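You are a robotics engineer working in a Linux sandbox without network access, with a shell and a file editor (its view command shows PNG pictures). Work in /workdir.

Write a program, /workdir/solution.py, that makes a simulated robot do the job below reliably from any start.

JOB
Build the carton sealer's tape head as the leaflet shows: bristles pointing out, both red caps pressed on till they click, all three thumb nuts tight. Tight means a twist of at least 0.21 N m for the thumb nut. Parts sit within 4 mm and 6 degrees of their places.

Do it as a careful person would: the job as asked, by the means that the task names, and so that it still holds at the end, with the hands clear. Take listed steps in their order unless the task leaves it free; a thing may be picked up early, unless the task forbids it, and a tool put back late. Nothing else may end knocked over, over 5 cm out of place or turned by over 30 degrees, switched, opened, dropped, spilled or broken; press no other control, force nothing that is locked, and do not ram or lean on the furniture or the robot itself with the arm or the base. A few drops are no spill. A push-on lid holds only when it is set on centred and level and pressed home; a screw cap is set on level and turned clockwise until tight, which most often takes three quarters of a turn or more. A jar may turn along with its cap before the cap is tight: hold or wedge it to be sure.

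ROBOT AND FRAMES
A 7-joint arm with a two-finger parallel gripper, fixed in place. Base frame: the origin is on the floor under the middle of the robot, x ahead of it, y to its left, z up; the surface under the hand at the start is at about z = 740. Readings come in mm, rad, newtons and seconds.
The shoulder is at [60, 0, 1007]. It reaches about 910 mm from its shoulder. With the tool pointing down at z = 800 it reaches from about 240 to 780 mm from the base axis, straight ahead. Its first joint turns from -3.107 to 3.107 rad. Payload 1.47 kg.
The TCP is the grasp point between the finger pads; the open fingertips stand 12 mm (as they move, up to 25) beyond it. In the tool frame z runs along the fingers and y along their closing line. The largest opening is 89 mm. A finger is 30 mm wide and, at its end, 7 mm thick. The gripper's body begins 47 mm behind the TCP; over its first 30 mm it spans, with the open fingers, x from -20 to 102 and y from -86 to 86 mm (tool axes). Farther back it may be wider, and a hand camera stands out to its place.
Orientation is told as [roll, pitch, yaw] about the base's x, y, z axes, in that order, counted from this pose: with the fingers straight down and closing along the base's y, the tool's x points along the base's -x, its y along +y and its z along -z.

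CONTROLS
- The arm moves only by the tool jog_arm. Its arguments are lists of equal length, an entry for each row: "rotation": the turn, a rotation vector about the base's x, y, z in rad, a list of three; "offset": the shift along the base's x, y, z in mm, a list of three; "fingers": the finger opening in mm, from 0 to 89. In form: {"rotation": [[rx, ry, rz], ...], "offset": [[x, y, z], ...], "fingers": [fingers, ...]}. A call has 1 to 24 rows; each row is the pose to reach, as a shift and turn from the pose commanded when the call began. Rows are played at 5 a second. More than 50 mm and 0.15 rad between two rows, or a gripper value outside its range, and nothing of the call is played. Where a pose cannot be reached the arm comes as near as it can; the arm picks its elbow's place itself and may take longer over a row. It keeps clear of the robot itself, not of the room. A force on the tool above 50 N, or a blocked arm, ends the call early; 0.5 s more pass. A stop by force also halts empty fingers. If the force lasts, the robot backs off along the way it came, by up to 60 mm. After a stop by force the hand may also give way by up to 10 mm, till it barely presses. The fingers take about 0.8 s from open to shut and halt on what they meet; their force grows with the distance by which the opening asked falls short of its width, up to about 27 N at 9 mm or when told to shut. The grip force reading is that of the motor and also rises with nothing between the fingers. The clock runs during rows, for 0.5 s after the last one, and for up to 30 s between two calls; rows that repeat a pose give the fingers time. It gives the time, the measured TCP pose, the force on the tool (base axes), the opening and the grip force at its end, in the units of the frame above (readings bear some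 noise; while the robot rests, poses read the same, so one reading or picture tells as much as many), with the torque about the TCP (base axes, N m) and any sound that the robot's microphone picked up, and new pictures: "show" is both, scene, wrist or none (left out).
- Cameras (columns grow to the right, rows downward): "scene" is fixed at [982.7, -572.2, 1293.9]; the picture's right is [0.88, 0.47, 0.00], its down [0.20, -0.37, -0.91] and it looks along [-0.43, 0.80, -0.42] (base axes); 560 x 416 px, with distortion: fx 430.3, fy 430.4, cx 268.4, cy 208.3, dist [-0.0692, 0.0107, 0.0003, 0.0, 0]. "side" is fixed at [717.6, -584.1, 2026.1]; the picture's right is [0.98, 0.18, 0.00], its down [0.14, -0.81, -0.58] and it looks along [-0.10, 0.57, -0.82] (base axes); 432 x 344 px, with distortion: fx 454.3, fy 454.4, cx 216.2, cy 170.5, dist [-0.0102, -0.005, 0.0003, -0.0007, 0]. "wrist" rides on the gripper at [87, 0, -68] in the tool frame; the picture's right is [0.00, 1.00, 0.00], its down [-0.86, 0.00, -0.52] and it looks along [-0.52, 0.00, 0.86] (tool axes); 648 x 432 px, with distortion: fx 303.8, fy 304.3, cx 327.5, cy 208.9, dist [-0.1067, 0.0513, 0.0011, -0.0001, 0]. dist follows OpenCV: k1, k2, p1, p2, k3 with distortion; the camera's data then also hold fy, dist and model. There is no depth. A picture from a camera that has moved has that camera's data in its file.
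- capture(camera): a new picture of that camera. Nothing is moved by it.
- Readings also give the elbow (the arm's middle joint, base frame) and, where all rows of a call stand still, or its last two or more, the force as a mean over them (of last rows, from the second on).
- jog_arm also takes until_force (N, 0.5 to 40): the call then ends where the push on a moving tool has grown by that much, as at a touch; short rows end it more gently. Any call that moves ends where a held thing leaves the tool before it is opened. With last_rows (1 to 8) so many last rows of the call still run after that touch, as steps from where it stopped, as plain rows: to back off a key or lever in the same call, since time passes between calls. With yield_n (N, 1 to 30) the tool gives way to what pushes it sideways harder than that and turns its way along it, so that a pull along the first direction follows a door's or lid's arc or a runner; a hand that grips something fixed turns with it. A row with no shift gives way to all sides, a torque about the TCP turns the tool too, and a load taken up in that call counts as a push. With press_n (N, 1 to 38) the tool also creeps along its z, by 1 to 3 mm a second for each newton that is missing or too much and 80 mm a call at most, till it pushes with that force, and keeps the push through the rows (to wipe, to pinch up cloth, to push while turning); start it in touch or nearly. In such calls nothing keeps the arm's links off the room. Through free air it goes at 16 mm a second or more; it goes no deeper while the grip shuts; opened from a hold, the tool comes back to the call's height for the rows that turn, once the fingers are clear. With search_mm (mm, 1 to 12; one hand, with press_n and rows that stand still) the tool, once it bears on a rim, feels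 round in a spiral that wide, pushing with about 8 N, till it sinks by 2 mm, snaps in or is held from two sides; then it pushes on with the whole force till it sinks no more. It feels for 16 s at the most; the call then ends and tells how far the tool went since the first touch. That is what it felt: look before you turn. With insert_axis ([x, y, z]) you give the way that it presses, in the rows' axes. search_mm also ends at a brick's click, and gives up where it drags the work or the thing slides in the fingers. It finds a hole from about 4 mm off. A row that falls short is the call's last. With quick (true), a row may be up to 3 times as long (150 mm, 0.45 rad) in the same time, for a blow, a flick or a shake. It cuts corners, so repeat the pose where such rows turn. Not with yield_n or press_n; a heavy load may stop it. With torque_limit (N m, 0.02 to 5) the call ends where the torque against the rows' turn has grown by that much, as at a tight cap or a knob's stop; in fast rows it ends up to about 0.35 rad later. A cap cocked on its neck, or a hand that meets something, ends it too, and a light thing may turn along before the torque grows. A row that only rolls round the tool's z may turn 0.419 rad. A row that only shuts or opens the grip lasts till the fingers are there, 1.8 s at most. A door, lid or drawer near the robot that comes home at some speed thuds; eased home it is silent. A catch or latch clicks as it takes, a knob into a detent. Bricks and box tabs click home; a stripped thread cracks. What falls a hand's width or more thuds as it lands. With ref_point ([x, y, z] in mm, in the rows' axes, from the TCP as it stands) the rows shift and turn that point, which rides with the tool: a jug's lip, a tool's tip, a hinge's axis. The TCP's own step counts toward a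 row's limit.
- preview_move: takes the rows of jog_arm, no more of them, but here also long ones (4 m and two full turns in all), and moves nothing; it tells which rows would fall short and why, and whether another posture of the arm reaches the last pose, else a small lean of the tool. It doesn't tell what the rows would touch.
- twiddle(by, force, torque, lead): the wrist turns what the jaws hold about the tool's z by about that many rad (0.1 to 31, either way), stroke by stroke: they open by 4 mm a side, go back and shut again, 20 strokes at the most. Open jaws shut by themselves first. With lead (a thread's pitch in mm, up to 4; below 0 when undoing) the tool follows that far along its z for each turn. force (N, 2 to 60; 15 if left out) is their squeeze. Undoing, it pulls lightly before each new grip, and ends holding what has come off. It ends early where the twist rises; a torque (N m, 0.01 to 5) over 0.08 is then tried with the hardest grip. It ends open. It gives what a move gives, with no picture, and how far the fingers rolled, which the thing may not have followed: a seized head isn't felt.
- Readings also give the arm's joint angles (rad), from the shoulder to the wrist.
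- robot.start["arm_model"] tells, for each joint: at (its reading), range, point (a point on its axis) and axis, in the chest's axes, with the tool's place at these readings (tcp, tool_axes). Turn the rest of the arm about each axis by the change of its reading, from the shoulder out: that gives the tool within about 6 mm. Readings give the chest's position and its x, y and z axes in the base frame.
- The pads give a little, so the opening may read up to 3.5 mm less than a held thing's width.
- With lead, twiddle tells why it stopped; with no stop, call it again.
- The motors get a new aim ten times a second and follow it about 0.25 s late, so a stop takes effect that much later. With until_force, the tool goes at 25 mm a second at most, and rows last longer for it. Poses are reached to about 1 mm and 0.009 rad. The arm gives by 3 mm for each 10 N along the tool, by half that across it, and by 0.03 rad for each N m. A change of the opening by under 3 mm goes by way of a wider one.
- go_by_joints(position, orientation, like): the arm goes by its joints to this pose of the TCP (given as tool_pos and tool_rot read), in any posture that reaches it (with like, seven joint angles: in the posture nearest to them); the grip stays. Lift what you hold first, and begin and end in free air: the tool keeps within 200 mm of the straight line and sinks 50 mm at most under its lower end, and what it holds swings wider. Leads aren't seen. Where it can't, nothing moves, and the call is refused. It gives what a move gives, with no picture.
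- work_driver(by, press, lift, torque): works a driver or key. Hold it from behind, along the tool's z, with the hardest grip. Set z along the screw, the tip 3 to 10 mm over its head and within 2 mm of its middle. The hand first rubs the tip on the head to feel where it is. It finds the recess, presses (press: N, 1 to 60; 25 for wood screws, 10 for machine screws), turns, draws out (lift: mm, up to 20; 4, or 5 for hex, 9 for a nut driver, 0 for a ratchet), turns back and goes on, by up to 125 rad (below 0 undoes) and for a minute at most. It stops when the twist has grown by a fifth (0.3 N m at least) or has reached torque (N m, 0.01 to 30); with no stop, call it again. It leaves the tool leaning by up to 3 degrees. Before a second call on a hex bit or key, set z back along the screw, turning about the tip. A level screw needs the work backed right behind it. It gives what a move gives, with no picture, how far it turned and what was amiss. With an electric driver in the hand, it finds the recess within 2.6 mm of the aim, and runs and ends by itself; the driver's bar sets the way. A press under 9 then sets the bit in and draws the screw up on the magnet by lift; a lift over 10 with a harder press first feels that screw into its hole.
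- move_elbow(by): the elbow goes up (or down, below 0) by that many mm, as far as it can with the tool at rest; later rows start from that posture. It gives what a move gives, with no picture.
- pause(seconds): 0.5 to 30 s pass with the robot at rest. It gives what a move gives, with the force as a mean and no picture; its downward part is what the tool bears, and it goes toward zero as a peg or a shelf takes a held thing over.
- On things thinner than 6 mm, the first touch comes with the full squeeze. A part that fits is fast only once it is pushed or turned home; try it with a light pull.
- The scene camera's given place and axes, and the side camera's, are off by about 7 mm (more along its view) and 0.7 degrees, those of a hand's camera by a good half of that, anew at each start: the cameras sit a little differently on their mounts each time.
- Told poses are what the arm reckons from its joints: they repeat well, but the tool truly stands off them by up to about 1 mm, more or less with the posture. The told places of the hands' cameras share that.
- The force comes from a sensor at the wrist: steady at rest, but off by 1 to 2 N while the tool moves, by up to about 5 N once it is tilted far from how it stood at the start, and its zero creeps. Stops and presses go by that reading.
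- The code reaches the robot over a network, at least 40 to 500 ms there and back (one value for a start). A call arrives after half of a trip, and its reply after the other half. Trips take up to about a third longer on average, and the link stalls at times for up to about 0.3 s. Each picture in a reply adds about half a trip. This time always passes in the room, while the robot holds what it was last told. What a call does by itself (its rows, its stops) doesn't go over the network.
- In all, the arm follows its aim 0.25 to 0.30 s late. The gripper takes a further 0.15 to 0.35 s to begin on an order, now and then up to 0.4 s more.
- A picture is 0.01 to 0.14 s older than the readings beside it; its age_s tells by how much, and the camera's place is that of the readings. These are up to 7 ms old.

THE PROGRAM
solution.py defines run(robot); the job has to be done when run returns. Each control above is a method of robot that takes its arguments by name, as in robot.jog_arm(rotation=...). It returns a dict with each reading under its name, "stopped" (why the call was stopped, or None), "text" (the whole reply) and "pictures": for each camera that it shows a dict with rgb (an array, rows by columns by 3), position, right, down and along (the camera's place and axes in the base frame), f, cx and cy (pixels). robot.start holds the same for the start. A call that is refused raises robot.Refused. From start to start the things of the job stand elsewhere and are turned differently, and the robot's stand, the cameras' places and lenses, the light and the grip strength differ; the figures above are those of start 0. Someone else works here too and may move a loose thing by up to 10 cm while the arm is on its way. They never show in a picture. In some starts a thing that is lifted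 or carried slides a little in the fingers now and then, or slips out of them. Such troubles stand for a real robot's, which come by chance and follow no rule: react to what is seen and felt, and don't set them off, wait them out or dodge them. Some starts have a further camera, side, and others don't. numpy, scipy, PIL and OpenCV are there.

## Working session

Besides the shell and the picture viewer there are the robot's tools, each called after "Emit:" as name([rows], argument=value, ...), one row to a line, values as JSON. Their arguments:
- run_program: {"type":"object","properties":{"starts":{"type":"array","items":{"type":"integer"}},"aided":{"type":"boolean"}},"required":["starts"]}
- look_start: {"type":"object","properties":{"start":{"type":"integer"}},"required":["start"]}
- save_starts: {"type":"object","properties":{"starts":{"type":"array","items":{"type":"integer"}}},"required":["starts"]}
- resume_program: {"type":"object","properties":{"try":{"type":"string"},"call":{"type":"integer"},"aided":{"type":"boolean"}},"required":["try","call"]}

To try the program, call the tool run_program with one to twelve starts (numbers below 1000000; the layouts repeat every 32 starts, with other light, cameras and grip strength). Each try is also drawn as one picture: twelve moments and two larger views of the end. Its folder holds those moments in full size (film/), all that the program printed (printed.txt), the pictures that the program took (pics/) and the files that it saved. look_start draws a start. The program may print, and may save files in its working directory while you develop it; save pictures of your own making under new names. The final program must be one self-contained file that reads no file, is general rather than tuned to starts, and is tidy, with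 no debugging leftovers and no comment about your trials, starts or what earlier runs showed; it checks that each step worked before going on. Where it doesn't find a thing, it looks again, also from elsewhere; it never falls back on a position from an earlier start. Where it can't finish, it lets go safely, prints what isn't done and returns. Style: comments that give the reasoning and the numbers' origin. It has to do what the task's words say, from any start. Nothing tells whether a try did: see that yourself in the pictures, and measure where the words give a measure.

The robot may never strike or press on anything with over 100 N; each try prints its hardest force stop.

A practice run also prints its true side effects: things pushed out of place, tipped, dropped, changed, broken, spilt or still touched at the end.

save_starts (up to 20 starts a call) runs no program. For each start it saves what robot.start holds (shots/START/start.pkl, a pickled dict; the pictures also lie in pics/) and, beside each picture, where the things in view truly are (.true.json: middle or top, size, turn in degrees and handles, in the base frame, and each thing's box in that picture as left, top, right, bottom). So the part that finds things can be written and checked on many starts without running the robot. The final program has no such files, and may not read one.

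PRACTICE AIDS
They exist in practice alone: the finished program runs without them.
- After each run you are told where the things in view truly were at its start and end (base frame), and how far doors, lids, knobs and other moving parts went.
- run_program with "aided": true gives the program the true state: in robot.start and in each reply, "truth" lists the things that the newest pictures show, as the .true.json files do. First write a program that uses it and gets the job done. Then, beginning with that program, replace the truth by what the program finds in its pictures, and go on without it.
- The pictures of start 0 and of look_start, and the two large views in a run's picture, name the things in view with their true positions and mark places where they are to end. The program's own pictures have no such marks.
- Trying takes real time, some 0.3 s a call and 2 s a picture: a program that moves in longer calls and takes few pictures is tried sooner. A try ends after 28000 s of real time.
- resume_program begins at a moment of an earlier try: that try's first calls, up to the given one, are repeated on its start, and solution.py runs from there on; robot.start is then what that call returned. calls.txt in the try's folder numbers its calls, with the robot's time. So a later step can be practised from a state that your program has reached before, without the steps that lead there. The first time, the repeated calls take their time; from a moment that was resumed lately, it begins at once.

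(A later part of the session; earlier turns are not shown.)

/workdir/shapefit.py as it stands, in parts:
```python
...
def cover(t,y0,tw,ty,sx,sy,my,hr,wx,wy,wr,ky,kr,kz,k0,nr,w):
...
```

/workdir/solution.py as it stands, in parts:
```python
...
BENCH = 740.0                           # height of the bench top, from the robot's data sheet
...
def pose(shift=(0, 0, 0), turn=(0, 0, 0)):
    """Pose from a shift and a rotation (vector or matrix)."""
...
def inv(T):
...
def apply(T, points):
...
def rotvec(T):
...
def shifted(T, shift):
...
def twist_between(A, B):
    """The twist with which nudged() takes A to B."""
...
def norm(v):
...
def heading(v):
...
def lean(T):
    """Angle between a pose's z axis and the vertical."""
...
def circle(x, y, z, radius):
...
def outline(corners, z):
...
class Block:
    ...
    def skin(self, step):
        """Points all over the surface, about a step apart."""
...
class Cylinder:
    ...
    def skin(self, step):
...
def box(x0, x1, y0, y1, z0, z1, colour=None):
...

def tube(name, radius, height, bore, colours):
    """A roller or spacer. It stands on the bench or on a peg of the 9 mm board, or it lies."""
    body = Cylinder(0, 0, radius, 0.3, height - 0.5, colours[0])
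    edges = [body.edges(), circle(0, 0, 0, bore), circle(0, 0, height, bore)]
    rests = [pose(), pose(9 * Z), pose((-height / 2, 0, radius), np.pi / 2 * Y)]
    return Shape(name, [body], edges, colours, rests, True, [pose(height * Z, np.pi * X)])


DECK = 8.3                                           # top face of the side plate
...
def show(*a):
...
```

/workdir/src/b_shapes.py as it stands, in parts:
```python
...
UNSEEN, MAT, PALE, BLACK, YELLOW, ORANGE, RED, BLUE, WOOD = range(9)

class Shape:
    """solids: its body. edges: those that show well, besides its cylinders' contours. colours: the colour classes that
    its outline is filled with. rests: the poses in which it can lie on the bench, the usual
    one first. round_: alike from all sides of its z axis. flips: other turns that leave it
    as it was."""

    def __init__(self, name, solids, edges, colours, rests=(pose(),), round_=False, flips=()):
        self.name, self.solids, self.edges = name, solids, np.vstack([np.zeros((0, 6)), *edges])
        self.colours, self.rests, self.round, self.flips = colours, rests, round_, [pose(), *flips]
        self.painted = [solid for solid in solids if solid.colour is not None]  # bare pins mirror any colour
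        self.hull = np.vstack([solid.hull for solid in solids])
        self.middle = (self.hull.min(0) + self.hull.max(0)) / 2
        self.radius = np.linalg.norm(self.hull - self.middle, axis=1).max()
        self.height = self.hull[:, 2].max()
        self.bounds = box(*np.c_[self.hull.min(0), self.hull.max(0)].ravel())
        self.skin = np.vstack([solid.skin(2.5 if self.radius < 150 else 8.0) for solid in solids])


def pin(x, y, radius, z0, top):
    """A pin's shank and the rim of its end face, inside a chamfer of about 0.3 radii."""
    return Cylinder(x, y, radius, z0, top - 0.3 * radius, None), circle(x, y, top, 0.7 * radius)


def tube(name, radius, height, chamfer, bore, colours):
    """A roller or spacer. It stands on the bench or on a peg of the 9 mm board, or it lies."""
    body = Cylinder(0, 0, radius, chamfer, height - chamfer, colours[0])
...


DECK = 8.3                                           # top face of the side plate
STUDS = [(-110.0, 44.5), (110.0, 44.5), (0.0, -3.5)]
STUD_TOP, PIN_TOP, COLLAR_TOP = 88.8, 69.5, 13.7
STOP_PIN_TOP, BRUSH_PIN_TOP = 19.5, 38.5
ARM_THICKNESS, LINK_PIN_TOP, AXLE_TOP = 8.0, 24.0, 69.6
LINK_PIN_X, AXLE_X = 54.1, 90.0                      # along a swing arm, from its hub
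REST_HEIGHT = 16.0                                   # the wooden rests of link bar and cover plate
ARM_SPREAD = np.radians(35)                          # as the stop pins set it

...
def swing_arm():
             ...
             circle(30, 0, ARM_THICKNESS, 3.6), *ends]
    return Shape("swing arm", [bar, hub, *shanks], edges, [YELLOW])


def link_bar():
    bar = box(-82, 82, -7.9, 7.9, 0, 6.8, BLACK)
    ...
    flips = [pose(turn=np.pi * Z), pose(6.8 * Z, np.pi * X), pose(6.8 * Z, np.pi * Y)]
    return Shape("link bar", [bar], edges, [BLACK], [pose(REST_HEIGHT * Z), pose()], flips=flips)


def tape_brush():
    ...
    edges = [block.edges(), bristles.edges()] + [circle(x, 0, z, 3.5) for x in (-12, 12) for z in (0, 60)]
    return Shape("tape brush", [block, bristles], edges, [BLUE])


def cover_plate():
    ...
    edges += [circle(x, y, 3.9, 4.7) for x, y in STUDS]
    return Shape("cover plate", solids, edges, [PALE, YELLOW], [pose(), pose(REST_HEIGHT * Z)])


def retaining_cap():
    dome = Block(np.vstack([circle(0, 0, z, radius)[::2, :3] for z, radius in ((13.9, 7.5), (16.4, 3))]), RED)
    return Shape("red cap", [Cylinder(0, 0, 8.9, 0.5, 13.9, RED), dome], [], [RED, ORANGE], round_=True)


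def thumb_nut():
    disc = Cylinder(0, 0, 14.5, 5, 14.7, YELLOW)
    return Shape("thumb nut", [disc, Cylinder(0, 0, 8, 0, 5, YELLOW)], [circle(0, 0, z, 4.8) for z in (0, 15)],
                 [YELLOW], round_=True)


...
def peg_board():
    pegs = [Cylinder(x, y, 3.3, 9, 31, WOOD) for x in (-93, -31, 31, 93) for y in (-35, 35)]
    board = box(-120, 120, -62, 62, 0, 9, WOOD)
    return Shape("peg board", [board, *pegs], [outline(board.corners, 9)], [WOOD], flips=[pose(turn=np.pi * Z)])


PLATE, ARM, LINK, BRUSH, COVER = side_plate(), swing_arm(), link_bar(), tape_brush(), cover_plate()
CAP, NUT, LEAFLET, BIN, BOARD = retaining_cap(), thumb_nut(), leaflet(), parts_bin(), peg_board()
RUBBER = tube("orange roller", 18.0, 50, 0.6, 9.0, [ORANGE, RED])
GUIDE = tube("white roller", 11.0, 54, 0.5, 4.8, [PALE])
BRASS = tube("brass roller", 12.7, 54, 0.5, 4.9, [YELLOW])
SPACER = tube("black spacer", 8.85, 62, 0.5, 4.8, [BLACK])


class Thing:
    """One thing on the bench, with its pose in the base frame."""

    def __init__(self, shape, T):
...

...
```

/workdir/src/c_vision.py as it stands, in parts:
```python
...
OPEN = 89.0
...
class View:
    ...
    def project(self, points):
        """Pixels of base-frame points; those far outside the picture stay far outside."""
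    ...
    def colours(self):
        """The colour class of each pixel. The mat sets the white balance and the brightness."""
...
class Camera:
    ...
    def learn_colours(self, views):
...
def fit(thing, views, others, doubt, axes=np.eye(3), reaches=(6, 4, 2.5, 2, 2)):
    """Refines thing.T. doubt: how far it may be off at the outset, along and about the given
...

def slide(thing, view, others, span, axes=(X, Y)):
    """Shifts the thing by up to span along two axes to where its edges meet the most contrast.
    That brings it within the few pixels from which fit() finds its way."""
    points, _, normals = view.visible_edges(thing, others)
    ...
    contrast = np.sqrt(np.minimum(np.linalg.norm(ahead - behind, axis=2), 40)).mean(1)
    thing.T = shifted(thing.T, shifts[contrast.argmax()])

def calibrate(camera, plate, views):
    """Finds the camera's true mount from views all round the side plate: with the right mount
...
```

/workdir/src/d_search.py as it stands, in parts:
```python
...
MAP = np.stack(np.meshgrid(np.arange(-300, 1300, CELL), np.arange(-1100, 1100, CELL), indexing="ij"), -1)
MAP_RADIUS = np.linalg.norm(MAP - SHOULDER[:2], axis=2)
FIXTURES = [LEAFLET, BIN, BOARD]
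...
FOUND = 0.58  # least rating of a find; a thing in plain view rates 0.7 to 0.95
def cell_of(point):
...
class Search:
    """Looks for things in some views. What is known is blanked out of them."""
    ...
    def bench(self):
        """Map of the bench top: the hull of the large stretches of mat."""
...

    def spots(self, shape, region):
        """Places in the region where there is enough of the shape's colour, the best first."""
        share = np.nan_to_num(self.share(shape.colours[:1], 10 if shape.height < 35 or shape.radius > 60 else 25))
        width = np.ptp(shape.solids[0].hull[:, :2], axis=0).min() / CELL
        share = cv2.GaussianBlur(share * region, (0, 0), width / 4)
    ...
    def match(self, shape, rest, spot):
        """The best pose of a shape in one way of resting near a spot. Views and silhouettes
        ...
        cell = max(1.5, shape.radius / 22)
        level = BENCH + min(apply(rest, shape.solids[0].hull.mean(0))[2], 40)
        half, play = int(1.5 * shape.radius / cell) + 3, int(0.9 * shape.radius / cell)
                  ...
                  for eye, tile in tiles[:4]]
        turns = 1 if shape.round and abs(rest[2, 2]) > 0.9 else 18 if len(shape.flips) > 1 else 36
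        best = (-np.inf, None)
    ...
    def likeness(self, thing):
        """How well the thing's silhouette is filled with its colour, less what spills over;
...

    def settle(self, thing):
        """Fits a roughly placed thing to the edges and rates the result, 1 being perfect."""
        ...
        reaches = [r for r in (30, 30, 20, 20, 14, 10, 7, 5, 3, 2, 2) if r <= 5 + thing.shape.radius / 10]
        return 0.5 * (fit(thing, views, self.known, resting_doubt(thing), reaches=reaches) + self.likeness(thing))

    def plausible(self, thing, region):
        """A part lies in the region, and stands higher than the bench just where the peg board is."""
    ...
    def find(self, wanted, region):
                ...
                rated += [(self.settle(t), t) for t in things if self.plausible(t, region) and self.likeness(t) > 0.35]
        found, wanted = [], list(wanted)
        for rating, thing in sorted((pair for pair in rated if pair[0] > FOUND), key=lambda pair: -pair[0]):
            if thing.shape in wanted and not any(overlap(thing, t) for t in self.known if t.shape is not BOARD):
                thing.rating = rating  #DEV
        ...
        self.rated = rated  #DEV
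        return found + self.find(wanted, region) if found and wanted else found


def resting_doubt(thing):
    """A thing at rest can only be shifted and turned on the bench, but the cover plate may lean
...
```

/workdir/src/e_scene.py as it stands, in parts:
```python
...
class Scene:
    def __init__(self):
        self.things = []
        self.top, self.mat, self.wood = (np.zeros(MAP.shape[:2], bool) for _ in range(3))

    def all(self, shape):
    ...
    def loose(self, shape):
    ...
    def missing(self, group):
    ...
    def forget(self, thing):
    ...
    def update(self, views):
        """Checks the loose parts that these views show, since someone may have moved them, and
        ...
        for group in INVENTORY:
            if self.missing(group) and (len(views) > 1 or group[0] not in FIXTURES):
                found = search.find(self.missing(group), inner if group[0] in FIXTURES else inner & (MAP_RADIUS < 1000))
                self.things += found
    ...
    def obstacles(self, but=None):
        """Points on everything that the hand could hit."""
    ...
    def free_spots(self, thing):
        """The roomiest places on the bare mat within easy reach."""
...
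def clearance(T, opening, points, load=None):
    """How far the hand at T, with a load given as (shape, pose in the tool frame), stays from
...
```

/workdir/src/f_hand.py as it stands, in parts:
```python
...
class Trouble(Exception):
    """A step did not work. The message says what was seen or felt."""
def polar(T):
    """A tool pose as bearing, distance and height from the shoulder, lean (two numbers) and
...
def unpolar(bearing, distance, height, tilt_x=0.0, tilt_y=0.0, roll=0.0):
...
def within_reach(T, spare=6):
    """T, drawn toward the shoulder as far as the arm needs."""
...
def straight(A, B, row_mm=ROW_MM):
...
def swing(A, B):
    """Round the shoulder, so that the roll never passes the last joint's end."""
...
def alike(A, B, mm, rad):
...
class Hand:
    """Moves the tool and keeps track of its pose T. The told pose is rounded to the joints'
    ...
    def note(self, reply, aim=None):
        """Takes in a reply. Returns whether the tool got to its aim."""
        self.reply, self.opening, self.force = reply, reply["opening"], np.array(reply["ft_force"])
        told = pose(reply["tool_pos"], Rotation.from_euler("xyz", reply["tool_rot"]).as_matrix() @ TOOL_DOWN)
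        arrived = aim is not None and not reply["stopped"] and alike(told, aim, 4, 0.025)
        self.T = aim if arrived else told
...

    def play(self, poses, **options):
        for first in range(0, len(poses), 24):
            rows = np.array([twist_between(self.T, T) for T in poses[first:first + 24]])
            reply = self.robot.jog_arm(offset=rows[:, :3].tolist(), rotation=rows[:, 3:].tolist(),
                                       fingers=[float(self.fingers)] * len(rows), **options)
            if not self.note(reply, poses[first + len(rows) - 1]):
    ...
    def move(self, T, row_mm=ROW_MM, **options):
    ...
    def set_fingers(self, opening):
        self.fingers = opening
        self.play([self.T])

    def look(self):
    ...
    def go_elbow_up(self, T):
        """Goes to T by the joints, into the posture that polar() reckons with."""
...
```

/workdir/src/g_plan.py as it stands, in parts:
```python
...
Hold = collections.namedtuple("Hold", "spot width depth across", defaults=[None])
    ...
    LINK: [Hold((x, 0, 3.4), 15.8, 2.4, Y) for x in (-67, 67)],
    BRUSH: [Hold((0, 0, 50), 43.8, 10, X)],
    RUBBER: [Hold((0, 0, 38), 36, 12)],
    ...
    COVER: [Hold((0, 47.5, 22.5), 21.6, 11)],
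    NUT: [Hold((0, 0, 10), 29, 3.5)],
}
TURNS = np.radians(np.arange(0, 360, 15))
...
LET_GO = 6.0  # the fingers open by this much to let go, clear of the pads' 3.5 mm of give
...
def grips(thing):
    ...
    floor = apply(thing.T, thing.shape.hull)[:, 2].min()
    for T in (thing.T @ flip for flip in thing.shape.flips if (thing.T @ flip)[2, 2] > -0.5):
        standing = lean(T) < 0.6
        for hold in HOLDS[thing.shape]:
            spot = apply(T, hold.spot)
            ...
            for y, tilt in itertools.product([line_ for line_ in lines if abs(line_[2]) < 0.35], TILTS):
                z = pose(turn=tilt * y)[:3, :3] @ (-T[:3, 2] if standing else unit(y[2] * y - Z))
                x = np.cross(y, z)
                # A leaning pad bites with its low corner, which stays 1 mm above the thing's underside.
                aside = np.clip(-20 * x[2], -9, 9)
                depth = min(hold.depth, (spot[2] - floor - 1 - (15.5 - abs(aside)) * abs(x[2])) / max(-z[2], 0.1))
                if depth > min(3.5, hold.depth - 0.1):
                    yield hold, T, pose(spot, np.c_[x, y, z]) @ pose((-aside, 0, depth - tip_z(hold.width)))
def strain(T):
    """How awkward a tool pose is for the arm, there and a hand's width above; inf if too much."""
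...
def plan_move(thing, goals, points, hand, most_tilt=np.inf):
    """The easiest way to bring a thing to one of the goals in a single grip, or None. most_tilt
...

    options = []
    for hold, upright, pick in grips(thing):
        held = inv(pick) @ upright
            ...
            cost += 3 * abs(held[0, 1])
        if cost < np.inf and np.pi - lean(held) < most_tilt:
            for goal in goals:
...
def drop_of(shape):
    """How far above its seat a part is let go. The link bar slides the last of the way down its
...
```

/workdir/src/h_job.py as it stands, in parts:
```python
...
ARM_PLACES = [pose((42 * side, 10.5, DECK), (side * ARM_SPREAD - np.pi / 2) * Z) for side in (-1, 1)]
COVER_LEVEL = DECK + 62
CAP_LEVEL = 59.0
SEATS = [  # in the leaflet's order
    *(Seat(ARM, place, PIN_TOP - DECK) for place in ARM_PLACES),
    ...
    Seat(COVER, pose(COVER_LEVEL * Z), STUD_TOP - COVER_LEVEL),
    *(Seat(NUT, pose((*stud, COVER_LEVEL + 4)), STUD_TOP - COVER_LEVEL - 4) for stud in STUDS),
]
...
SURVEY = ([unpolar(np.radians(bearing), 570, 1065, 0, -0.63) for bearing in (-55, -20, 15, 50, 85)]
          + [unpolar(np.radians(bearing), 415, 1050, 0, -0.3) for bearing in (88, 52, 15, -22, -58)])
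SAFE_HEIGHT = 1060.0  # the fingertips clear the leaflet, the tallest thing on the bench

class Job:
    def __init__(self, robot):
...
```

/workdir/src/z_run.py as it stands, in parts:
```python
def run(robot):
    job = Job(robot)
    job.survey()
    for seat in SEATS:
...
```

```bash
cd /workdir
python3 - <<'E'
s=open('src/b_shapes.py').read()
a=s.index('class Shape:');b=s.index('def pin(')
s=s[:a]+'''class Shape:
    """solids: its body. edges: those that show well, besides its cylinders' contours. colours:
    the colour classes that fill its outline. levels: the heights at which it may be laid out.
    tumbles: the turns that it can come to rest in after a fall, the handiest first. round_:
    alike from all sides of its z axis. flips: other turns that leave it as it was."""

    def __init__(self, name, solids, edges, colours, levels=(0,), tumbles=(), round_=False, flips=()):
        self.name, self.solids, self.edges = name, solids, np.vstack([np.zeros((0, 6)), *edges])
        self.colours, self.levels, self.round, self.flips = colours, levels, round_, [pose(), *flips]
        self.painted = [solid for solid in solids if solid.colour is not None]  # bare pins mirror any colour
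        self.hull = np.vstack([solid.hull for solid in solids])
        self.middle = (self.hull.min(0) + self.hull.max(0)) / 2
        self.radius = np.linalg.norm(self.hull - self.middle, axis=1).max()
        self.height = self.hull[:, 2].max()
        self.bounds = box(*np.c_[self.hull.min(0), self.hull.max(0)].ravel())
        self.skin = np.vstack([solid.skin(2.5 if self.radius < 150 else 8.0) for solid in solids])
        self.rests = [pose()] + [pose(-apply(pose(turn=turn), self.hull)[:, 2].min() * Z, turn) for turn in tumbles]


'''+s[b:]
a=s.index('def tube(');b=s.index('DECK = ')
s=s[:a]+'''def tube(name, radius, height, bore, colours):
    """A roller or spacer, without its chamfers. It may stand on a peg of the board."""
    body = Cylinder(0, 0, radius, 1.1, height - 0.55, colours[0])
    return Shape(name, [body], [circle(0, 0, 0, bore), circle(0, 0, height, bore)], colours,
                 (0, BOARD_HEIGHT), [np.pi / 2 * Y], True, [pose((height + 0.55) * Z, np.pi * X)])


'''+s[b:]
s=s.replace("DECK = 8.3 ","DECK = 8.0 ").replace("88.8, 69.5, 13.7","88.5, 69.2, 14.0").replace("19.5, 38.5","19.2, 38.2")
s=s.replace("ARM_SPREAD = ","BOARD_HEIGHT = 9.0\nCOVER_LEVEL, COVER_TOP = DECK + 62, DECK + 66        # on the spacers\nARM_SPREAD = ")
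s=s.replace('[bar, hub, *shanks], edges, [YELLOW])','[bar, hub, *shanks], edges, [YELLOW], tumbles=[1.59 * X, -1.59 * X])')
s=s.replace("[pose(REST_HEIGHT * Z), pose()], flips=flips)","(REST_HEIGHT, 0), flips=flips)").replace("[pose(), pose(REST_HEIGHT * Z)]","(0, REST_HEIGHT)")
s=s.replace('''    return Shape("tape brush", [block, bristles], edges, [BLUE])''','''    # It can lie on its back, on its side, or propped on its bristles.
    tumbles = [rotvec(pose(turn=-np.pi / 2 * X) @ pose(turn=np.radians(roll) * Z)) for roll in (0, 90, 127.5)]
    return Shape("tape brush", [block, bristles], edges, [BLUE], tumbles=tumbles, flips=[pose(60 * Z, np.pi * Y)])''')
s=s.replace("[Cylinder(0, 0, 8.9, 0.5, 13.9, RED), dome], [], [RED, ORANGE], round_=True)","[Cylinder(0, 0, 8.95, 0.5, 13.5, RED), dome], [circle(0, 0, 0, 4.8)], [RED, ORANGE],\n                 tumbles=[np.pi / 2 * Y, np.pi * Y], round_=True)").replace("((13.9, 7.5), (16.4, 3))","((13.5, 7.5), (16.4, 3))")
s=s.replace("Cylinder(0, 0, 14.5, 5, 14.7, YELLOW)","Cylinder(0, 0, 14.4, 5, 14.75, YELLOW)").replace("[circle(0, 0, z, 4.8) for z in (0, 15)],\n                 [YELLOW],","[circle(0, 0, z, 4.9) for z in (0, 15)],\n                 [YELLOW], tumbles=[np.pi / 2 * Y, np.pi * Y],")
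s=s.replace("18.0, 50, 0.6, 9.0,","17.85, 50, 9.05,").replace("54, 0.5, 4.8,","54, 4.8,").replace("12.7, 54, 0.5, 4.9,","12.65, 54, 4.9,").replace("8.85, 62, 0.5, 4.8,","8.8, 62, 4.9,")
s=s.replace("Cylinder(x, y, 3.3, 9, 31, WOOD)","Cylinder(x, y, 3.3, BOARD_HEIGHT, 33, WOOD)").replace("box(-120, 120, -62, 62, 0, 9, WOOD)","box(-120, 120, -62, 62, 0, BOARD_HEIGHT, WOOD)").replace("outline(board.corners, 9)], [WOOD], flips=[pose(turn=np.pi * Z)])","outline(board.corners, BOARD_HEIGHT)], [WOOD])")
s=s.replace("\n\nclass Thing:","TUBES = [RUBBER, GUIDE, BRASS, SPACER]\n\n\nclass Thing:")
open('src/b_shapes.py','w').write(s)

s=open('src/d_search.py').read()
s=s.replace('''    def spots(self, shape, region):
        """Places in the region where there is enough of the shape's colour, the best first."""
        share = np.nan_to_num(self.share(shape.colours[:1], 10 if shape.height < 35 or shape.radius > 60 else 25))
''','''    def spots(self, shape, region, level):
        """Places in the region where there is enough of the shape's colour, the best first."""
        share = np.nan_to_num(self.share(shape.colours[:1], level + (7 if shape.height < 35 or shape.radius > 60 else 20)))
''')
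s=s.replace("level = BENCH + min(apply(rest, shape.solids[0].hull.mean(0))[2], 40)","level = BENCH + min(apply(rest, shape.solids[0].hull.mean(0))[2], rest[2, 3] + 40)")
s=s.replace("18 if len(shape.flips) > 1 else 36","18 if shape in (*TUBES, LINK, BOARD) else 36")
s=s.replace("    def settle(self, thing):","    def settle(self, thing, leaning=False):").replace("self.known, resting_doubt(thing), reaches","self.known, resting_doubt(thing, leaning), reaches")
a=s.index("    def plausible(");b=s.index("        found, wanted = [], list(wanted)")
s=s[:a]+'''    def supported(self, thing):
        """A roller or spacer stands higher than the bench just where the peg board is."""
        if thing.shape not in TUBES or lean(thing.T) > 0.5:
            return True
        return any(overlap(thing, t) for t in self.known if t.shape is BOARD) == (thing.T[2, 3] > BENCH + 1)

    def candidates(self, shape, region, fallen):
        """Rated poses. What has fallen may lie any way up, on other things, or leaning on them."""
        for level in (0, BOARD_HEIGHT, 2 * BOARD_HEIGHT, COVER_TOP) if fallen else shape.levels:
            rests = shape.rests if fallen or shape in TUBES and not level else shape.rests[:1]
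            for spot, rest in itertools.product(self.spots(shape, region, level), rests):
                thing = Thing(shape, self.match(shape, shifted(rest, level * Z), spot))
                if thing.T is None or not (shape in FIXTURES or region[cell_of(thing.middle)]) or not self.likeness(thing) > 0.35:
                    continue
                if fallen or self.supported(thing):
                    yield self.settle(thing), thing
                if fallen:
                    leaning = Thing(shape, thing.T)
                    yield self.settle(leaning, True) - 0.05, leaning  # more freedom always fits a little better

    def find(self, wanted, region, fallen=()):
        """Finds up to one thing for each shape in the list. Each round of finds is blanked out,
        so that fainter spots get their turn."""
        rated = [pair for shape in dict.fromkeys(wanted) for pair in self.candidates(shape, region, shape in fallen)]
'''+s[b:]
s=s.replace("self.find(wanted, region) if","self.find(wanted, region, fallen) if")
s=s.replace("not any(overlap(thing, t) for t in self.known if t.shape is not BOARD):","not any(collide(thing, t) for t in self.known):")
a=s.index("def resting_doubt(")
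s=s[:a]+'''def resting_doubt(thing, leaning=False):
    """A thing at rest can only be shifted and turned on the bench, unless it leans on something,
    as the cover plate often does on its wooden rest."""
    return (10, 10, 15, 0.3, 0.3, 0.2) if leaning or thing.shape is COVER else (10, 10, 0.05, 1e-4, 1e-4, 0.2)


def overlap(a, b):
    """Whether two things' bodies overlap as seen from above: no direction parts them."""
    directions = circle(0, 0, 0, 12)[:, :3] / 12
    one, other = (apply(t.T, t.shape.solids[0].hull) @ directions.T for t in (a, b))
    return (one.max(0) - other.min(0)).min() > 3


def collide(a, b):
    """Whether two finds rule each other out. Only a flat thing can have another lie on it."""
    low, high = sorted((a, b), key=lambda t: apply(t.T, t.shape.solids[0].hull.mean(0))[2])
    return overlap(a, b) and not (low.shape in (BOARD, PLATE, COVER) and high.shape not in (*FIXTURES, PLATE, low.shape)
                                  and (high.shape is not COVER or high.T[2, 3] > BENCH + 40 or low.shape is BOARD))
'''
open('src/d_search.py','w').write(s)

s=open('src/e_scene.py').read()
s=s.replace("        self.things = []\n","        self.things = []\n        self.fallen = set()  # the shapes of which a part has fallen\n")
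s=s.replace("found = search.find(self.missing(group), inner if group[0] in FIXTURES else inner & (MAP_RADIUS < 1000))","""region = inner if group[0] in FIXTURES else inner & (MAP_RADIUS < 1000)
                found = search.find(self.missing(group), region, self.fallen)""")
s=s.replace("if self.missing(group) and (len(views) > 1 or group[0] not in FIXTURES):","# One view tells neither how a fallen part lies nor where a large fixture stands.\n            if self.missing(group) and (len(views) > 1 or not {*FIXTURES, *self.fallen} & set(self.missing(group))):")
open('src/e_scene.py','w').write(s)

s=open('src/f_hand.py').read()
s=s.replace('''    def play(self, poses, **options):
        for first''','''    def play(self, poses, fingers=None, **options):
        """Moves through the poses, a row each, and returns whether it got to the last."""
        fingers = [float(opening) for opening in fingers or [self.fingers] * len(poses)]
        self.fingers = fingers[-1]
        for first''').replace("fingers=[float(self.fingers)] * len(rows)","fingers=fingers[first:first + 24]")
s=s.replace('''        self.reply, self.opening, self.force = reply, reply["opening"], np.array(reply["ft_force"])
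''','''        self.reply, self.opening, self.stopped = reply, reply["opening"], reply.get("stopped") or ""
        self.force = np.array(reply["ft_force"])  #DEV
''').replace('not reply["stopped"] and','not self.stopped and')
s=s.replace('''        self.fingers = opening
        self.play([self.T])
''','''        self.play([self.T], [opening])
''')
open('src/f_hand.py','w').write(s)

s=open('src/g_plan.py').read()
s=s.replace("BRUSH: [Hold((0, 0, 50), 43.8, 10, X)],","BRUSH: [Hold((0, 0, 50), 43.8, 10, X), Hold((0, 0, 30), 60, 5, Z)],").replace("NUT: [Hold((0, 0, 10), 29, 3.5)]","NUT: [Hold((0, 0, 10), 29.2, 3.5)]")
s=s.replace('''    for T in (thing.T @ flip for flip in thing.shape.flips if (thing.T @ flip)[2, 2] > -0.5):
        standing = lean(T) < 0.6
''','''    for T in [thing.T @ flip for flip in thing.shape.flips if (thing.T @ flip)[2, 2] > -0.5] or [thing.T]:
        standing = abs(T[2, 2]) > 0.8
''').replace("(-T[:3, 2] if standing else","(-np.sign(T[2, 2]) * T[:3, 2] if standing else").replace("np.clip(-20 * x[2], -9, 9)","np.clip(-20 * x[2], -11, 11) if spot[2] - floor < 20 else -8 * x[2]").replace("min(3.5, hold.depth - 0.1)","min(3, hold.depth - 0.1)")
s=s.replace("    options = []\n","    options, own = [], apply(thing.T, thing.shape.skin)\n").replace("np.pi - lean(held) < most_tilt:","np.pi - lean(held) < most_tilt and clearance(pick, hold.width + LET_GO, own) > 0.5:")
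open('src/g_plan.py','w').write(s)

s=open('src/h_job.py').read()
s=s.replace("COVER_LEVEL = DECK + 62\n","").replace("CAP_LEVEL = 59.0\n","CAP_LEVEL = 59.0  # on its arm, once it has clicked\n").replace("COVER_LEVEL + 4)), STUD_TOP - COVER_LEVEL - 4)","COVER_TOP)), STUD_TOP - COVER_TOP)")
a=s.index("class Job:")
s=s[:a].rstrip()+'''
TOUCH = 4.0           # N; twice the force sensor's error in motion
# A pin's chamfer catches a bore from about 1.4 mm off. After a miss the aim is varied in smaller
# steps, first along the tool's x, which the camera judges worst.
PROBES = [(0, 0), (0, 0), (1.2, 0), (-1.2, 0), (0, 1.2), (0, -1.2), (2.4, 0), (-2.4, 0)]
NEEDED_TWIST, NUT_TWIST = 0.21, 0.3  # N m: what the job asks for, and that with a margin
NUT_PITCH = 1.25                     # M8


class Job:
    def __init__(self, robot):
        self.robot, self.hand, self.scene = robot, Hand(robot), Scene()
        self.plate, self.arms = None, []
        self.load, self.held, self.plan = None, None, None  # what the fingers hold, its pose in them, and how

    # ---- Moving and looking about

    def travel(self, T, fingers=None):
        """Goes to T over everything in the way, as low as that allows."""
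        hand = self.hand
        fingers = hand.fingers if fingers is None else fingers
        points, load = self.scene.obstacles(but=self.load), self.load and (self.load.shape, self.held)
        for height in np.arange(min(hand.T[2, 3], T[2, 3]), max(hand.T[2, 3], SAFE_HEIGHT) + 150, 20):
            A, B = (end if end[2, 3] >= height else within_reach(shifted(end, (height - end[2, 3]) * Z)) for end in (hand.T, T))
            across = swing(A, B)
            if all(clearance(P, max(hand.opening, fingers), points, load) > 15 for P in [A] + across):
                break
        up, down = straight(hand.T, A) if A is not hand.T else [], straight(B, T) if B is not T else []
        if not hand.play(up + across + down, [hand.fingers] * len(up) + [fingers] * len(across + down)):
            raise Trouble(hand.stopped or "the arm fell short on its way")

    def views_from(self, poses):
        """Pictures from the poses, or from as far above them as keeps the hand clear."""
        views, points = [], self.scene.obstacles()
        for T in poses:
            while clearance(within_reach(T), OPEN, points) < 25:
                T = shifted(T, 20 * Z)
            self.travel(within_reach(T), OPEN)
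            views.append(self.hand.look())
        return views

    def views_of_bench(self, aside=0.0):
        """Pictures of the whole bench, with the arm swung aside by so many rad for a second try."""
        poses = [unpolar(*(polar(T) + [aside, 0, 0, 0, 0, 0])) for T in SURVEY]
        self.hand.move(within_reach(shifted(self.hand.T, max(0, SAFE_HEIGHT + 50 - self.hand.T[2, 3]) * Z)))
        self.hand.go_elbow_up(shifted(poses[0], 45 * Z))
        return self.views_from(poses)

    def views_round(self, point):
        """Three pictures of the bench round a point, from places 200 mm apart."""
        bearing, distance = polar(pose(point))[:2]
        near = np.clip(distance, 330, 640)
        tilt = -0.3 - (distance - near) / 450
        return self.views_from([unpolar(bearing + aside / near, near - back, 930, 0, tilt - back / 350)
                                for aside, back in ((-110, 30), (0, 130), (110, 30))])

    def take_stock(self):
        """Finds the side plate, calibrates the camera on it, and then finds all the rest."""
        hand, scene = self.hand, self.scene
        for aside in (0.0, 0.25, -0.25):
            views = self.views_of_bench(aside)
            hand.camera.learn_colours(views)
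            search = Search(views)
            top = search.bench()
            scene.things = search.find([LEAFLET], top) + search.find([PLATE, COVER], top)
            for plate in scene.all(PLATE):
                close = self.views_from([unpolar(*polar(plate.T)[:2], 890, roll=roll + aside) @ pose(10 * X) for roll in (-2, 0, 2)])
                if calibrate(hand.camera, plate, close + [v for v in views if v.inside(v.project(plate.middle), 70)]):
                    self.plate, plate.mounted, scene.things = plate, True, [plate]
                    scene.update(views + close)
                    return
        raise Trouble("the side plate was not found")

    # ---- Taking a part

    def goals(self, seat):
        """The poses that a part may have on its seat, as the head stands now."""
        T = (self.plate if seat.carrier is None else self.arms[seat.carrier]).T @ seat.place
        if seat.shape is LINK:  # the arms have some play, so it goes by their pins
            left, right = (apply(arm.T, (LINK_PIN_X, 0, ARM_THICKNESS)) for arm in self.arms)
            T = pose((left + right) / 2, heading(right - left) * Z)
        return [pose(T[:3, 3], (polar(T)[0] + turn) * Z) for turn in TURNS] if seat.shape.round else [T]

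    def resting_places(self, thing, rest):
        poses = [(spot, pose(turn=turn * Z) @ rest) for spot in self.scene.free_spots(thing) for turn in TURNS]
        poses = [shifted(T, np.r_[spot - apply(T, thing.shape.middle)[:2], BENCH]) for spot, T in poses]
        points = self.scene.obstacles(but=thing)
        return [T for T in poses if thing.shape.bounds.distance(apply(inv(T), points)).min() > 8
                and all(self.scene.top[cell_of(corner)] for corner in apply(T, thing.shape.bounds.hull))]

    def choose(self, seat):
        """A part for the seat, a plan for it, and whether that leads to the seat. A part that lies
        on its side or stands too far off for upright fingers is first stood on a free spot."""
        things = sorted(self.scene.loose(seat.shape), key=lambda t: norm(t.middle - self.hand.T[:3, 3]))
        for rest, thing in itertools.product([None] + seat.shape.rests[:2], things):
            if thing.shape.round and lean(thing.T) < 0.03:
                thing.T = pose(thing.T[:3, 3], polar(thing.T)[0] * Z)
            if rest is None:  # caps are pressed and nuts turned along the fingers
                goals, most_tilt = self.goals(seat), 0.05 if seat.shape in (CAP, NUT) else 0.5
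            else:
                goals, most_tilt = self.resting_places(thing, rest), np.inf
            plan = plan_move(thing, goals, self.scene.obstacles(but=thing), self.hand.T, most_tilt)
            if plan:
                return thing, plan, rest is None
        raise Trouble("the fingers cannot get at it" if things else "none is in sight")

    def take(self, seat):
        """Picks a part up. Returns whether it is bound for the seat."""
        hand, scene = self.hand, self.scene
        thing, plan, for_seat = self.choose(seat)
        for _ in range(4):
            # A last look from just above, as it may have been moved while the arm was on its way.
            self.travel(within_reach(plan.pick @ pose(-60 * Z)), plan.opening)
            view, expected = hand.look(), plan.pick
            scene.update([view])
            before = thing.T  #DEV
            if thing in scene.things and fit(thing, [view], scene.things, resting_doubt(thing)) < 0.5:
                scene.forget(thing)
            show("close look", thing in scene.things, twist_between(before, thing.T))  #DEV
            thing, plan, for_seat = self.choose(seat)
            if norm((plan.pick - expected)[:3, 3]) < 15:
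                break
        show("plan", for_seat, polar(plan.pick), polar(plan.put), plan.opening, clearance(plan.pick, plan.opening, self.scene.obstacles(thing)), clearance(shifted(plan.put, drop_of(thing.shape) * Z), plan.hold.width + LET_GO, self.scene.obstacles(thing)))  #DEV
        if plan.opening != hand.fingers or not alike(hand.T, plan.pick @ pose(-60 * Z), 5, 0.05):
            self.travel(within_reach(plan.pick @ pose(-60 * Z)), plan.opening)
        if not hand.play(straight(hand.T, plan.pick @ pose(-40 * Z), 5) + straight(plan.pick @ pose(-40 * Z), plan.pick, 5), until_force=TOUCH + 2):
            if not alike(hand.T, plan.pick, 2.5, 0.03):
                raise Trouble("the fingers met something on their way to it")
        hand.set_fingers(0)
        show("shut", hand.opening, plan.hold.width, hand.reply["finger_force"], hand.force)  #DEV
        if not -3.5 < hand.opening - plan.hold.width < 2:
            raise Trouble(f"the fingers shut to {hand.opening:.0f} mm, not {plan.hold.width:.0f}")
        # While it still rests at a known height, one picture gives its place in the fingers.
        thing.T = plan.upright
        score = fit(thing, [hand.look()], scene.things, (2, 2, 0.3, 0.006, 0.006, 0.05))
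        show("gripped", score, twist_between(plan.upright, thing.T))  #DEV
        self.load, self.held, self.plan = thing, inv(hand.T) @ thing.T, plan
        hand.move(shifted(hand.T, 30 * Z), 15)
        self.check_load()
        return for_seat

    def holding(self):
        return self.load is not None and "left the tool" not in self.hand.stopped and self.hand.opening > self.plan.hold.width - 4

    def check_load(self):
        if not self.holding():
            raise Trouble("it slipped out of the fingers")

    def sight_load(self, view):
        """Finds the held part in a view. A picture tells its distance and lean less well than
        they are known from the bench, so these are only set free once it has slid."""
        thing, axes = self.load, view.hand[:3, :3]
        thing.T = before = view.hand @ self.held
        score = fit(thing, [view], self.scene.things, (0.2, 0.2, 0.2, 0.004, 0.004, 0.01), axes)
        show("  held", score, twist_between(self.held, inv(view.hand) @ thing.T))  #DEV
        if score > 0.7 and alike(before, thing.T, 0.45, 0.012):
            if thing.shape.radius > 60:  # a long part shows its lean well, and sags
                self.held = inv(view.hand) @ thing.T
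            return
        best = (score, thing.T)
        bite = view.hand @ pose(apply(self.held, self.plan.hold.spot))
        for turn in (0, -0.1, 0.1, -0.25, 0.25):
            thing.T = bite @ pose(turn=turn * Y) @ inv(bite) @ before
            slide(thing, view, self.scene.things, 12, (axes[:, 0], axes[:, 2]), 0.01)
            score = fit(thing, [view], self.scene.things, (8, 0.5, 8, 0.02, 0.2, 0.05), axes, (8, 6, 4, 3, 2, 2, 2))
            best = max(best, (score + 0.02 * (turn == 0), thing.T), key=lambda pair: pair[0])
        score, thing.T = best
        show("  SLID", score, twist_between(self.held, inv(view.hand) @ thing.T))  #DEV
        if score < 0.5:
            self.hand.note(self.robot.pause(seconds=0.5), self.hand.T)
            self.check_load()
            raise Trouble("it cannot be made out in the fingers")
        self.held = inv(view.hand) @ thing.T

    def let_go(self):
        hand = self.hand
        self.load.T, self.load = hand.T @ self.held, None
        if not hand.fingers:
            hand.set_fingers(self.plan.hold.width + LET_GO)
        hand.move(hand.T @ pose(-50 * Z), 25)

    def set_down(self, goal):
        self.travel(shifted(goal, 25 * Z) @ inv(self.held))
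        self.sight_load(self.hand.look())
        self.lower_to_bench(goal)

    def lower_to_bench(self, goal):
        self.hand.move(shifted(goal, 8 * Z) @ inv(self.held), 10)
        self.hand.move(shifted(goal, -0.5 * Z) @ inv(self.held), 1.5, until_force=TOUCH)
        show("set down", twist_between(goal, self.hand.T @ self.held), self.hand.stopped[:40])  #DEV
        self.check_load()
        self.let_go()

    # ---- Fitting a part

    def move_head(self, T):
        """The side plate is at T, and all that is mounted has gone along."""
        change = T @ inv(self.plate.T)
        for thing in self.scene.things:
            if thing.mounted:
                thing.T = change @ thing.T

    def sight_head(self, view):
        """Finds the head in the same picture as the held part, so that the arm's errors cancel."""
        others = [thing for thing in self.scene.things if thing is not self.plate]
        for span in (0, 25):
            seen = Thing(PLATE, self.plate.T)
            slide(seen, view, others, span)
            score = fit(seen, [view], others, (3, 3, 0.5, 0.002, 0.002, 0.1), reaches=(10, 6, 4, 2.5, 2, 2))
            show("  plate", score, twist_between(self.plate.T, seen.T))  #DEV
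            if score > 0.6:
                break
        else:
            raise Trouble("the side plate is not where it was")
        self.move_head(seen.T)
        if not any(cover.mounted for cover in self.scene.all(COVER)):
            for arm, place in zip(self.arms, ARM_PLACES):
                # An arm has 0.7 mm of play on its pivot and 0.06 rad on its stop pin.
                seen = Thing(ARM, pose((self.plate.T @ place)[:3, 3], arm.T[:3, :3]))
                others = [thing for thing in self.scene.things if thing is not arm]
                score = fit(seen, [view], others, (0.4, 0.4, 0.1, 0.004, 0.004, 0.03), reaches=(8, 5, 3, 2, 2))
                show("  arm", score, twist_between(arm.T, seen.T))  #DEV
                if score > 0.6:
                    arm.T = seen.T

    def aim(self, seat, above):
        """The tool's pose that has the held part so far above its seat."""
        goal = min(self.goals(seat), key=lambda T: norm(twist_between(T @ inv(self.held), self.hand.T)[3:]))
        return shifted(goal, above * Z) @ inv(self.held)

    def height_above(self, seat):
        return (self.hand.T @ self.held)[2, 3] - self.goals(seat)[0][2, 3]

    def line_up(self, seat):
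        """Brings the part 4 mm above its pin, till a picture shows no point of it 0.9 mm off."""
        hand = self.hand
        for _ in range(4):
            view = hand.look()
            self.sight_load(view)
            self.sight_head(view)
            aim = self.aim(seat, seat.entry + 4)
            show(" error", twist_between(hand.T @ self.held, aim @ self.held))  #DEV
            error = apply(aim @ self.held, seat.shape.hull) - apply(hand.T @ self.held, seat.shape.hull)
            if np.linalg.norm(error * [1, 1, 0.3], axis=1).max() < 0.9 + seat.shape.radius / 300:
                return
            hand.move(aim, 15)
            self.check_load()

    def thread_on(self, seat):
        """Gets the part's bore over the end of its pin, which shows by a slow descent that meets nothing."""
        hand = self.hand
        for probe in PROBES:
            self.line_up(seat)
            aside = (hand.T[:3, :2] @ probe) * [1, 1, 0]
            above, inside = (shifted(self.aim(seat, seat.entry + height), aside) for height in (3, -5))
            entered = hand.play([above] + straight(above, inside, 1.5), until_force=TOUCH)
            self.check_load()
            show("entry", entered, self.height_above(seat) - seat.entry, hand.force)  #DEV
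            if entered or self.height_above(seat) < seat.entry - 3.5:
                return
            hand.move(shifted(above, Z))
        raise Trouble("it does not go onto its pin")

    def lower(self, seat, beyond, force):
        """Goes on down until it pushes with the force, or is so far beyond the seat."""
        depth = self.height_above(seat) + beyond
        self.hand.move(shifted(self.hand.T, -depth * Z), 5 if depth > 20 else 2, until_force=force)
        show("down", self.height_above(seat), self.hand.force, self.hand.stopped[:40])  #DEV

    def press_cap(self, seat):
        """Presses harder and harder till the cap clicks. The arm gives by 3 mm for each 10 N."""
        for force in (8, 18, 30, None):
            if any(sound in str(self.hand.reply.get("heard")) for sound in ("snap", "click")):
                return
            if force:
                self.lower(seat, 0.3 * force, force)
        raise Trouble("it does not click")

    def screw_down(self, seat):
        """Runs the nut down, then measures the twist that it stands up to."""
        hand = self.hand
        for _ in range(8):  # a call lasts a minute at most, and the nut needs six turns
            hand.note(self.robot.twiddle(by=31, lead=NUT_PITCH, torque=NUT_TWIST))
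            hand.fingers = self.plan.hold.width + 8
            show("twiddle", twist_between(self.aim(seat, 0), hand.T), hand.reply.get("fingers rolled"), hand.stopped)  #DEV
            if hand.stopped:
                break
        if "torque asked" not in hand.stopped or self.height_above(seat) > 3:
            raise Trouble(f"it does not run down its stud ({hand.stopped})")
        slack_twist = hand.reply["wrist_torque"][2]
        hand.set_fingers(0)
        for _ in range(3):  #DEV
            hand.play([hand.T @ pose(turn=0.01 * row * Z) for row in range(1, 16)], torque_limit=max(0.03, NUT_TWIST - hand.reply["wrist_torque"][2] + slack_twist))
            show("twist", slack_twist, hand.reply["wrist_torque"], hand.reply["tool_rot"], hand.stopped[:60])  #DEV
            if hand.reply["wrist_torque"][2] - slack_twist > 0.25: break  #DEV

    def check_seated(self, thing, seat, felt):
        """Looks whether the part sits on its seat, from a second side if need be. Where the hand
        has felt it arrive, fewer of its edges need to show."""
        hand, scene = self.hand, self.scene
        for _ in range(2):
            view = hand.look()
            self.sight_head(view)
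            thing.T = goal = self.goals(seat)[0]
            score = fit(thing, [view], scene.things, (1, 1, 1, 0.01, 0.01, 0.05))
            show("seated", felt, score, twist_between(goal, thing.T))  #DEV
            if score > (0.45 if felt else 0.7) and alike(goal, thing.T, 2.5, 0.07):  # inside the job's 4 mm and 6 degrees
                thing.mounted = True
                return
            *place, roll = polar(hand.T)
            self.travel(within_reach(shifted(unpolar(*place, roll - np.copysign(1.2, roll)), 30 * Z)))
        heights = [Thing(thing.shape, shifted(goal, height * Z)) for height in np.arange(4, seat.entry + 4, 4)]
        others = [other for other in scene.things if other is not thing]
        score, stuck = max(((fit(t, [view], others, (1, 1, 3, 0.05, 0.05, 0.2)), t) for t in heights), key=lambda pair: pair[0])
        thing.T = stuck.T
        if score < 0.7:
            self.lose(thing)
        raise Trouble("it is not on its seat")

    def fit_on(self, seat):
        thing = self.load
        self.travel(shifted(self.plan.goal, (seat.entry + 24) * Z) @ inv(self.held))
        self.thread_on(seat)
        if seat.shape is CAP:
            self.press_cap(seat)
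        else:
            self.lower(seat, -drop_of(seat.shape) or 1.5, TOUCH + 2)
        if seat.shape is NUT:
            self.screw_down(seat)
        # A part that binds on the way down is only askew in the fingers: let go, it slides home.
        felt = self.height_above(seat) < drop_of(seat.shape) + 3
        self.let_go()
        self.check_seated(thing, seat, felt)
        if seat.shape is ARM:
            self.arms.append(thing)

    # ---- When something goes wrong

    def lose(self, thing):
        self.scene.forget(thing)
        self.scene.fallen.add(thing.shape)

    def free_hand(self):
        """Stands what the fingers hold on the bench, and draws back."""
        hand, thing = self.hand, self.load
        if self.holding() and not hand.fingers:
            points = self.scene.obstacles(but=thing)
            goals = [T for T in self.resting_places(thing, pose()) if strain(T @ inv(self.held)) < np.inf
                     and clearance(T @ inv(self.held), self.plan.opening, points) > 3]
            goal = min(goals, key=lambda T: strain(T @ inv(self.held)), default=self.plan.upright)
            try:
                self.travel(shifted(goal, 30 * Z) @ inv(self.held))
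                self.lower_to_bench(goal)
                return
            except Trouble:
                if self.holding():
                    hand.move(shifted(hand.T, (BENCH - hand.T[2, 3]) * Z), 5, until_force=TOUCH + 2)
        if self.load:
            self.lose(thing)
            self.load = None
        if not hand.fingers:
            hand.set_fingers(min(hand.opening + LET_GO + 2, OPEN))
        hand.move(within_reach(hand.T @ pose(-50 * Z)), 25)

    def look_again(self, shape, everywhere):
        """Looks round the hand's place afresh, and over the whole bench if the part is not there."""
        scene = self.scene
        views = self.views_round(self.hand.T[:3, 3])
        self.find_head(views)
        scene.update(views)
        if everywhere or not scene.loose(shape):
            views = self.views_of_bench(np.random.default_rng(int(self.hand.reply["time"])).uniform(-0.3, 0.3))
            self.find_head(views)
            scene.update(views)

    def find_head(self, views):
        """Follows the head if it has been moved."""
        search = Search(views, [thing for thing in self.scene.things if not thing.mounted])
        if search.settle(Thing(PLATE, self.plate.T)) < FOUND:
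            for plate in search.find([PLATE], np.linalg.norm(MAP - self.plate.T[:2, 3], axis=2) < 200):
                self.move_head(plate.T)

    def mount(self, seat):
        """Brings one part to its seat, with up to six setbacks."""
        setbacks = 0
        for _ in range(14):
            try:
                if self.take(seat):
                    self.fit_on(seat)
                    return
                self.set_down(self.plan.goal)
            except Trouble as trouble:
                show("TROUBLE", polar(self.hand.T), self.hand.reply["time"])  #DEV
                print(f"{seat.shape.name}: {trouble}")
                self.free_hand()
                setbacks += 1
                if setbacks > 6:
                    raise
                self.look_again(seat.shape, setbacks % 3 == 0)
        raise Trouble("it could not be stood up within reach")
'''
open('src/h_job.py','w').write(s)
s=open('src/c_vision.py').read()
s=s.replace("span, axes=(X, Y)):","span, axes=(X, Y), toll=0.0):").replace("from which fit() finds its way.\"\"\"","from which fit() finds its way. toll: the share of\n    contrast that each mm of shift has to gain.\"\"\"").replace("shifts[contrast.argmax()]","shifts[(contrast * (1 - toll * np.linalg.norm(shifts, axis=1))).argmax()]")
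open('src/c_vision.py','w').write(s)
E
sed -i 's/job.survey()/job.take_stock()/' src/z_run.py
export OMP_NUM_THREADS=1 OPENBLAS_NUM_THREADS=1; python3 build.py; (python3 t_survey.py v/a.png runs/007_start{1,4} > /tmp/o1 2>&1 &  python3 t_survey.py v/b.png runs/007_start{16,5} > /tmp/o2 2>&1; wait; cat /tmp/o1 /tmp/o2); python3 -m pyflakes solution.py 2>&1 | head
```

```text
1530 lines
runs/007_start1 22 t 0.0 24.3 rej leaflet 0.63
    []
runs/007_start4 22 t 0.0 25.5 rej 
   bin 0.69;  []
runs/007_start16 22 t 0.0 24.3 rej leaflet 0.59
    []
runs/007_start5 22 t 0.0 24.7 rej 
    []
python3.13: No module named pyflakes
```

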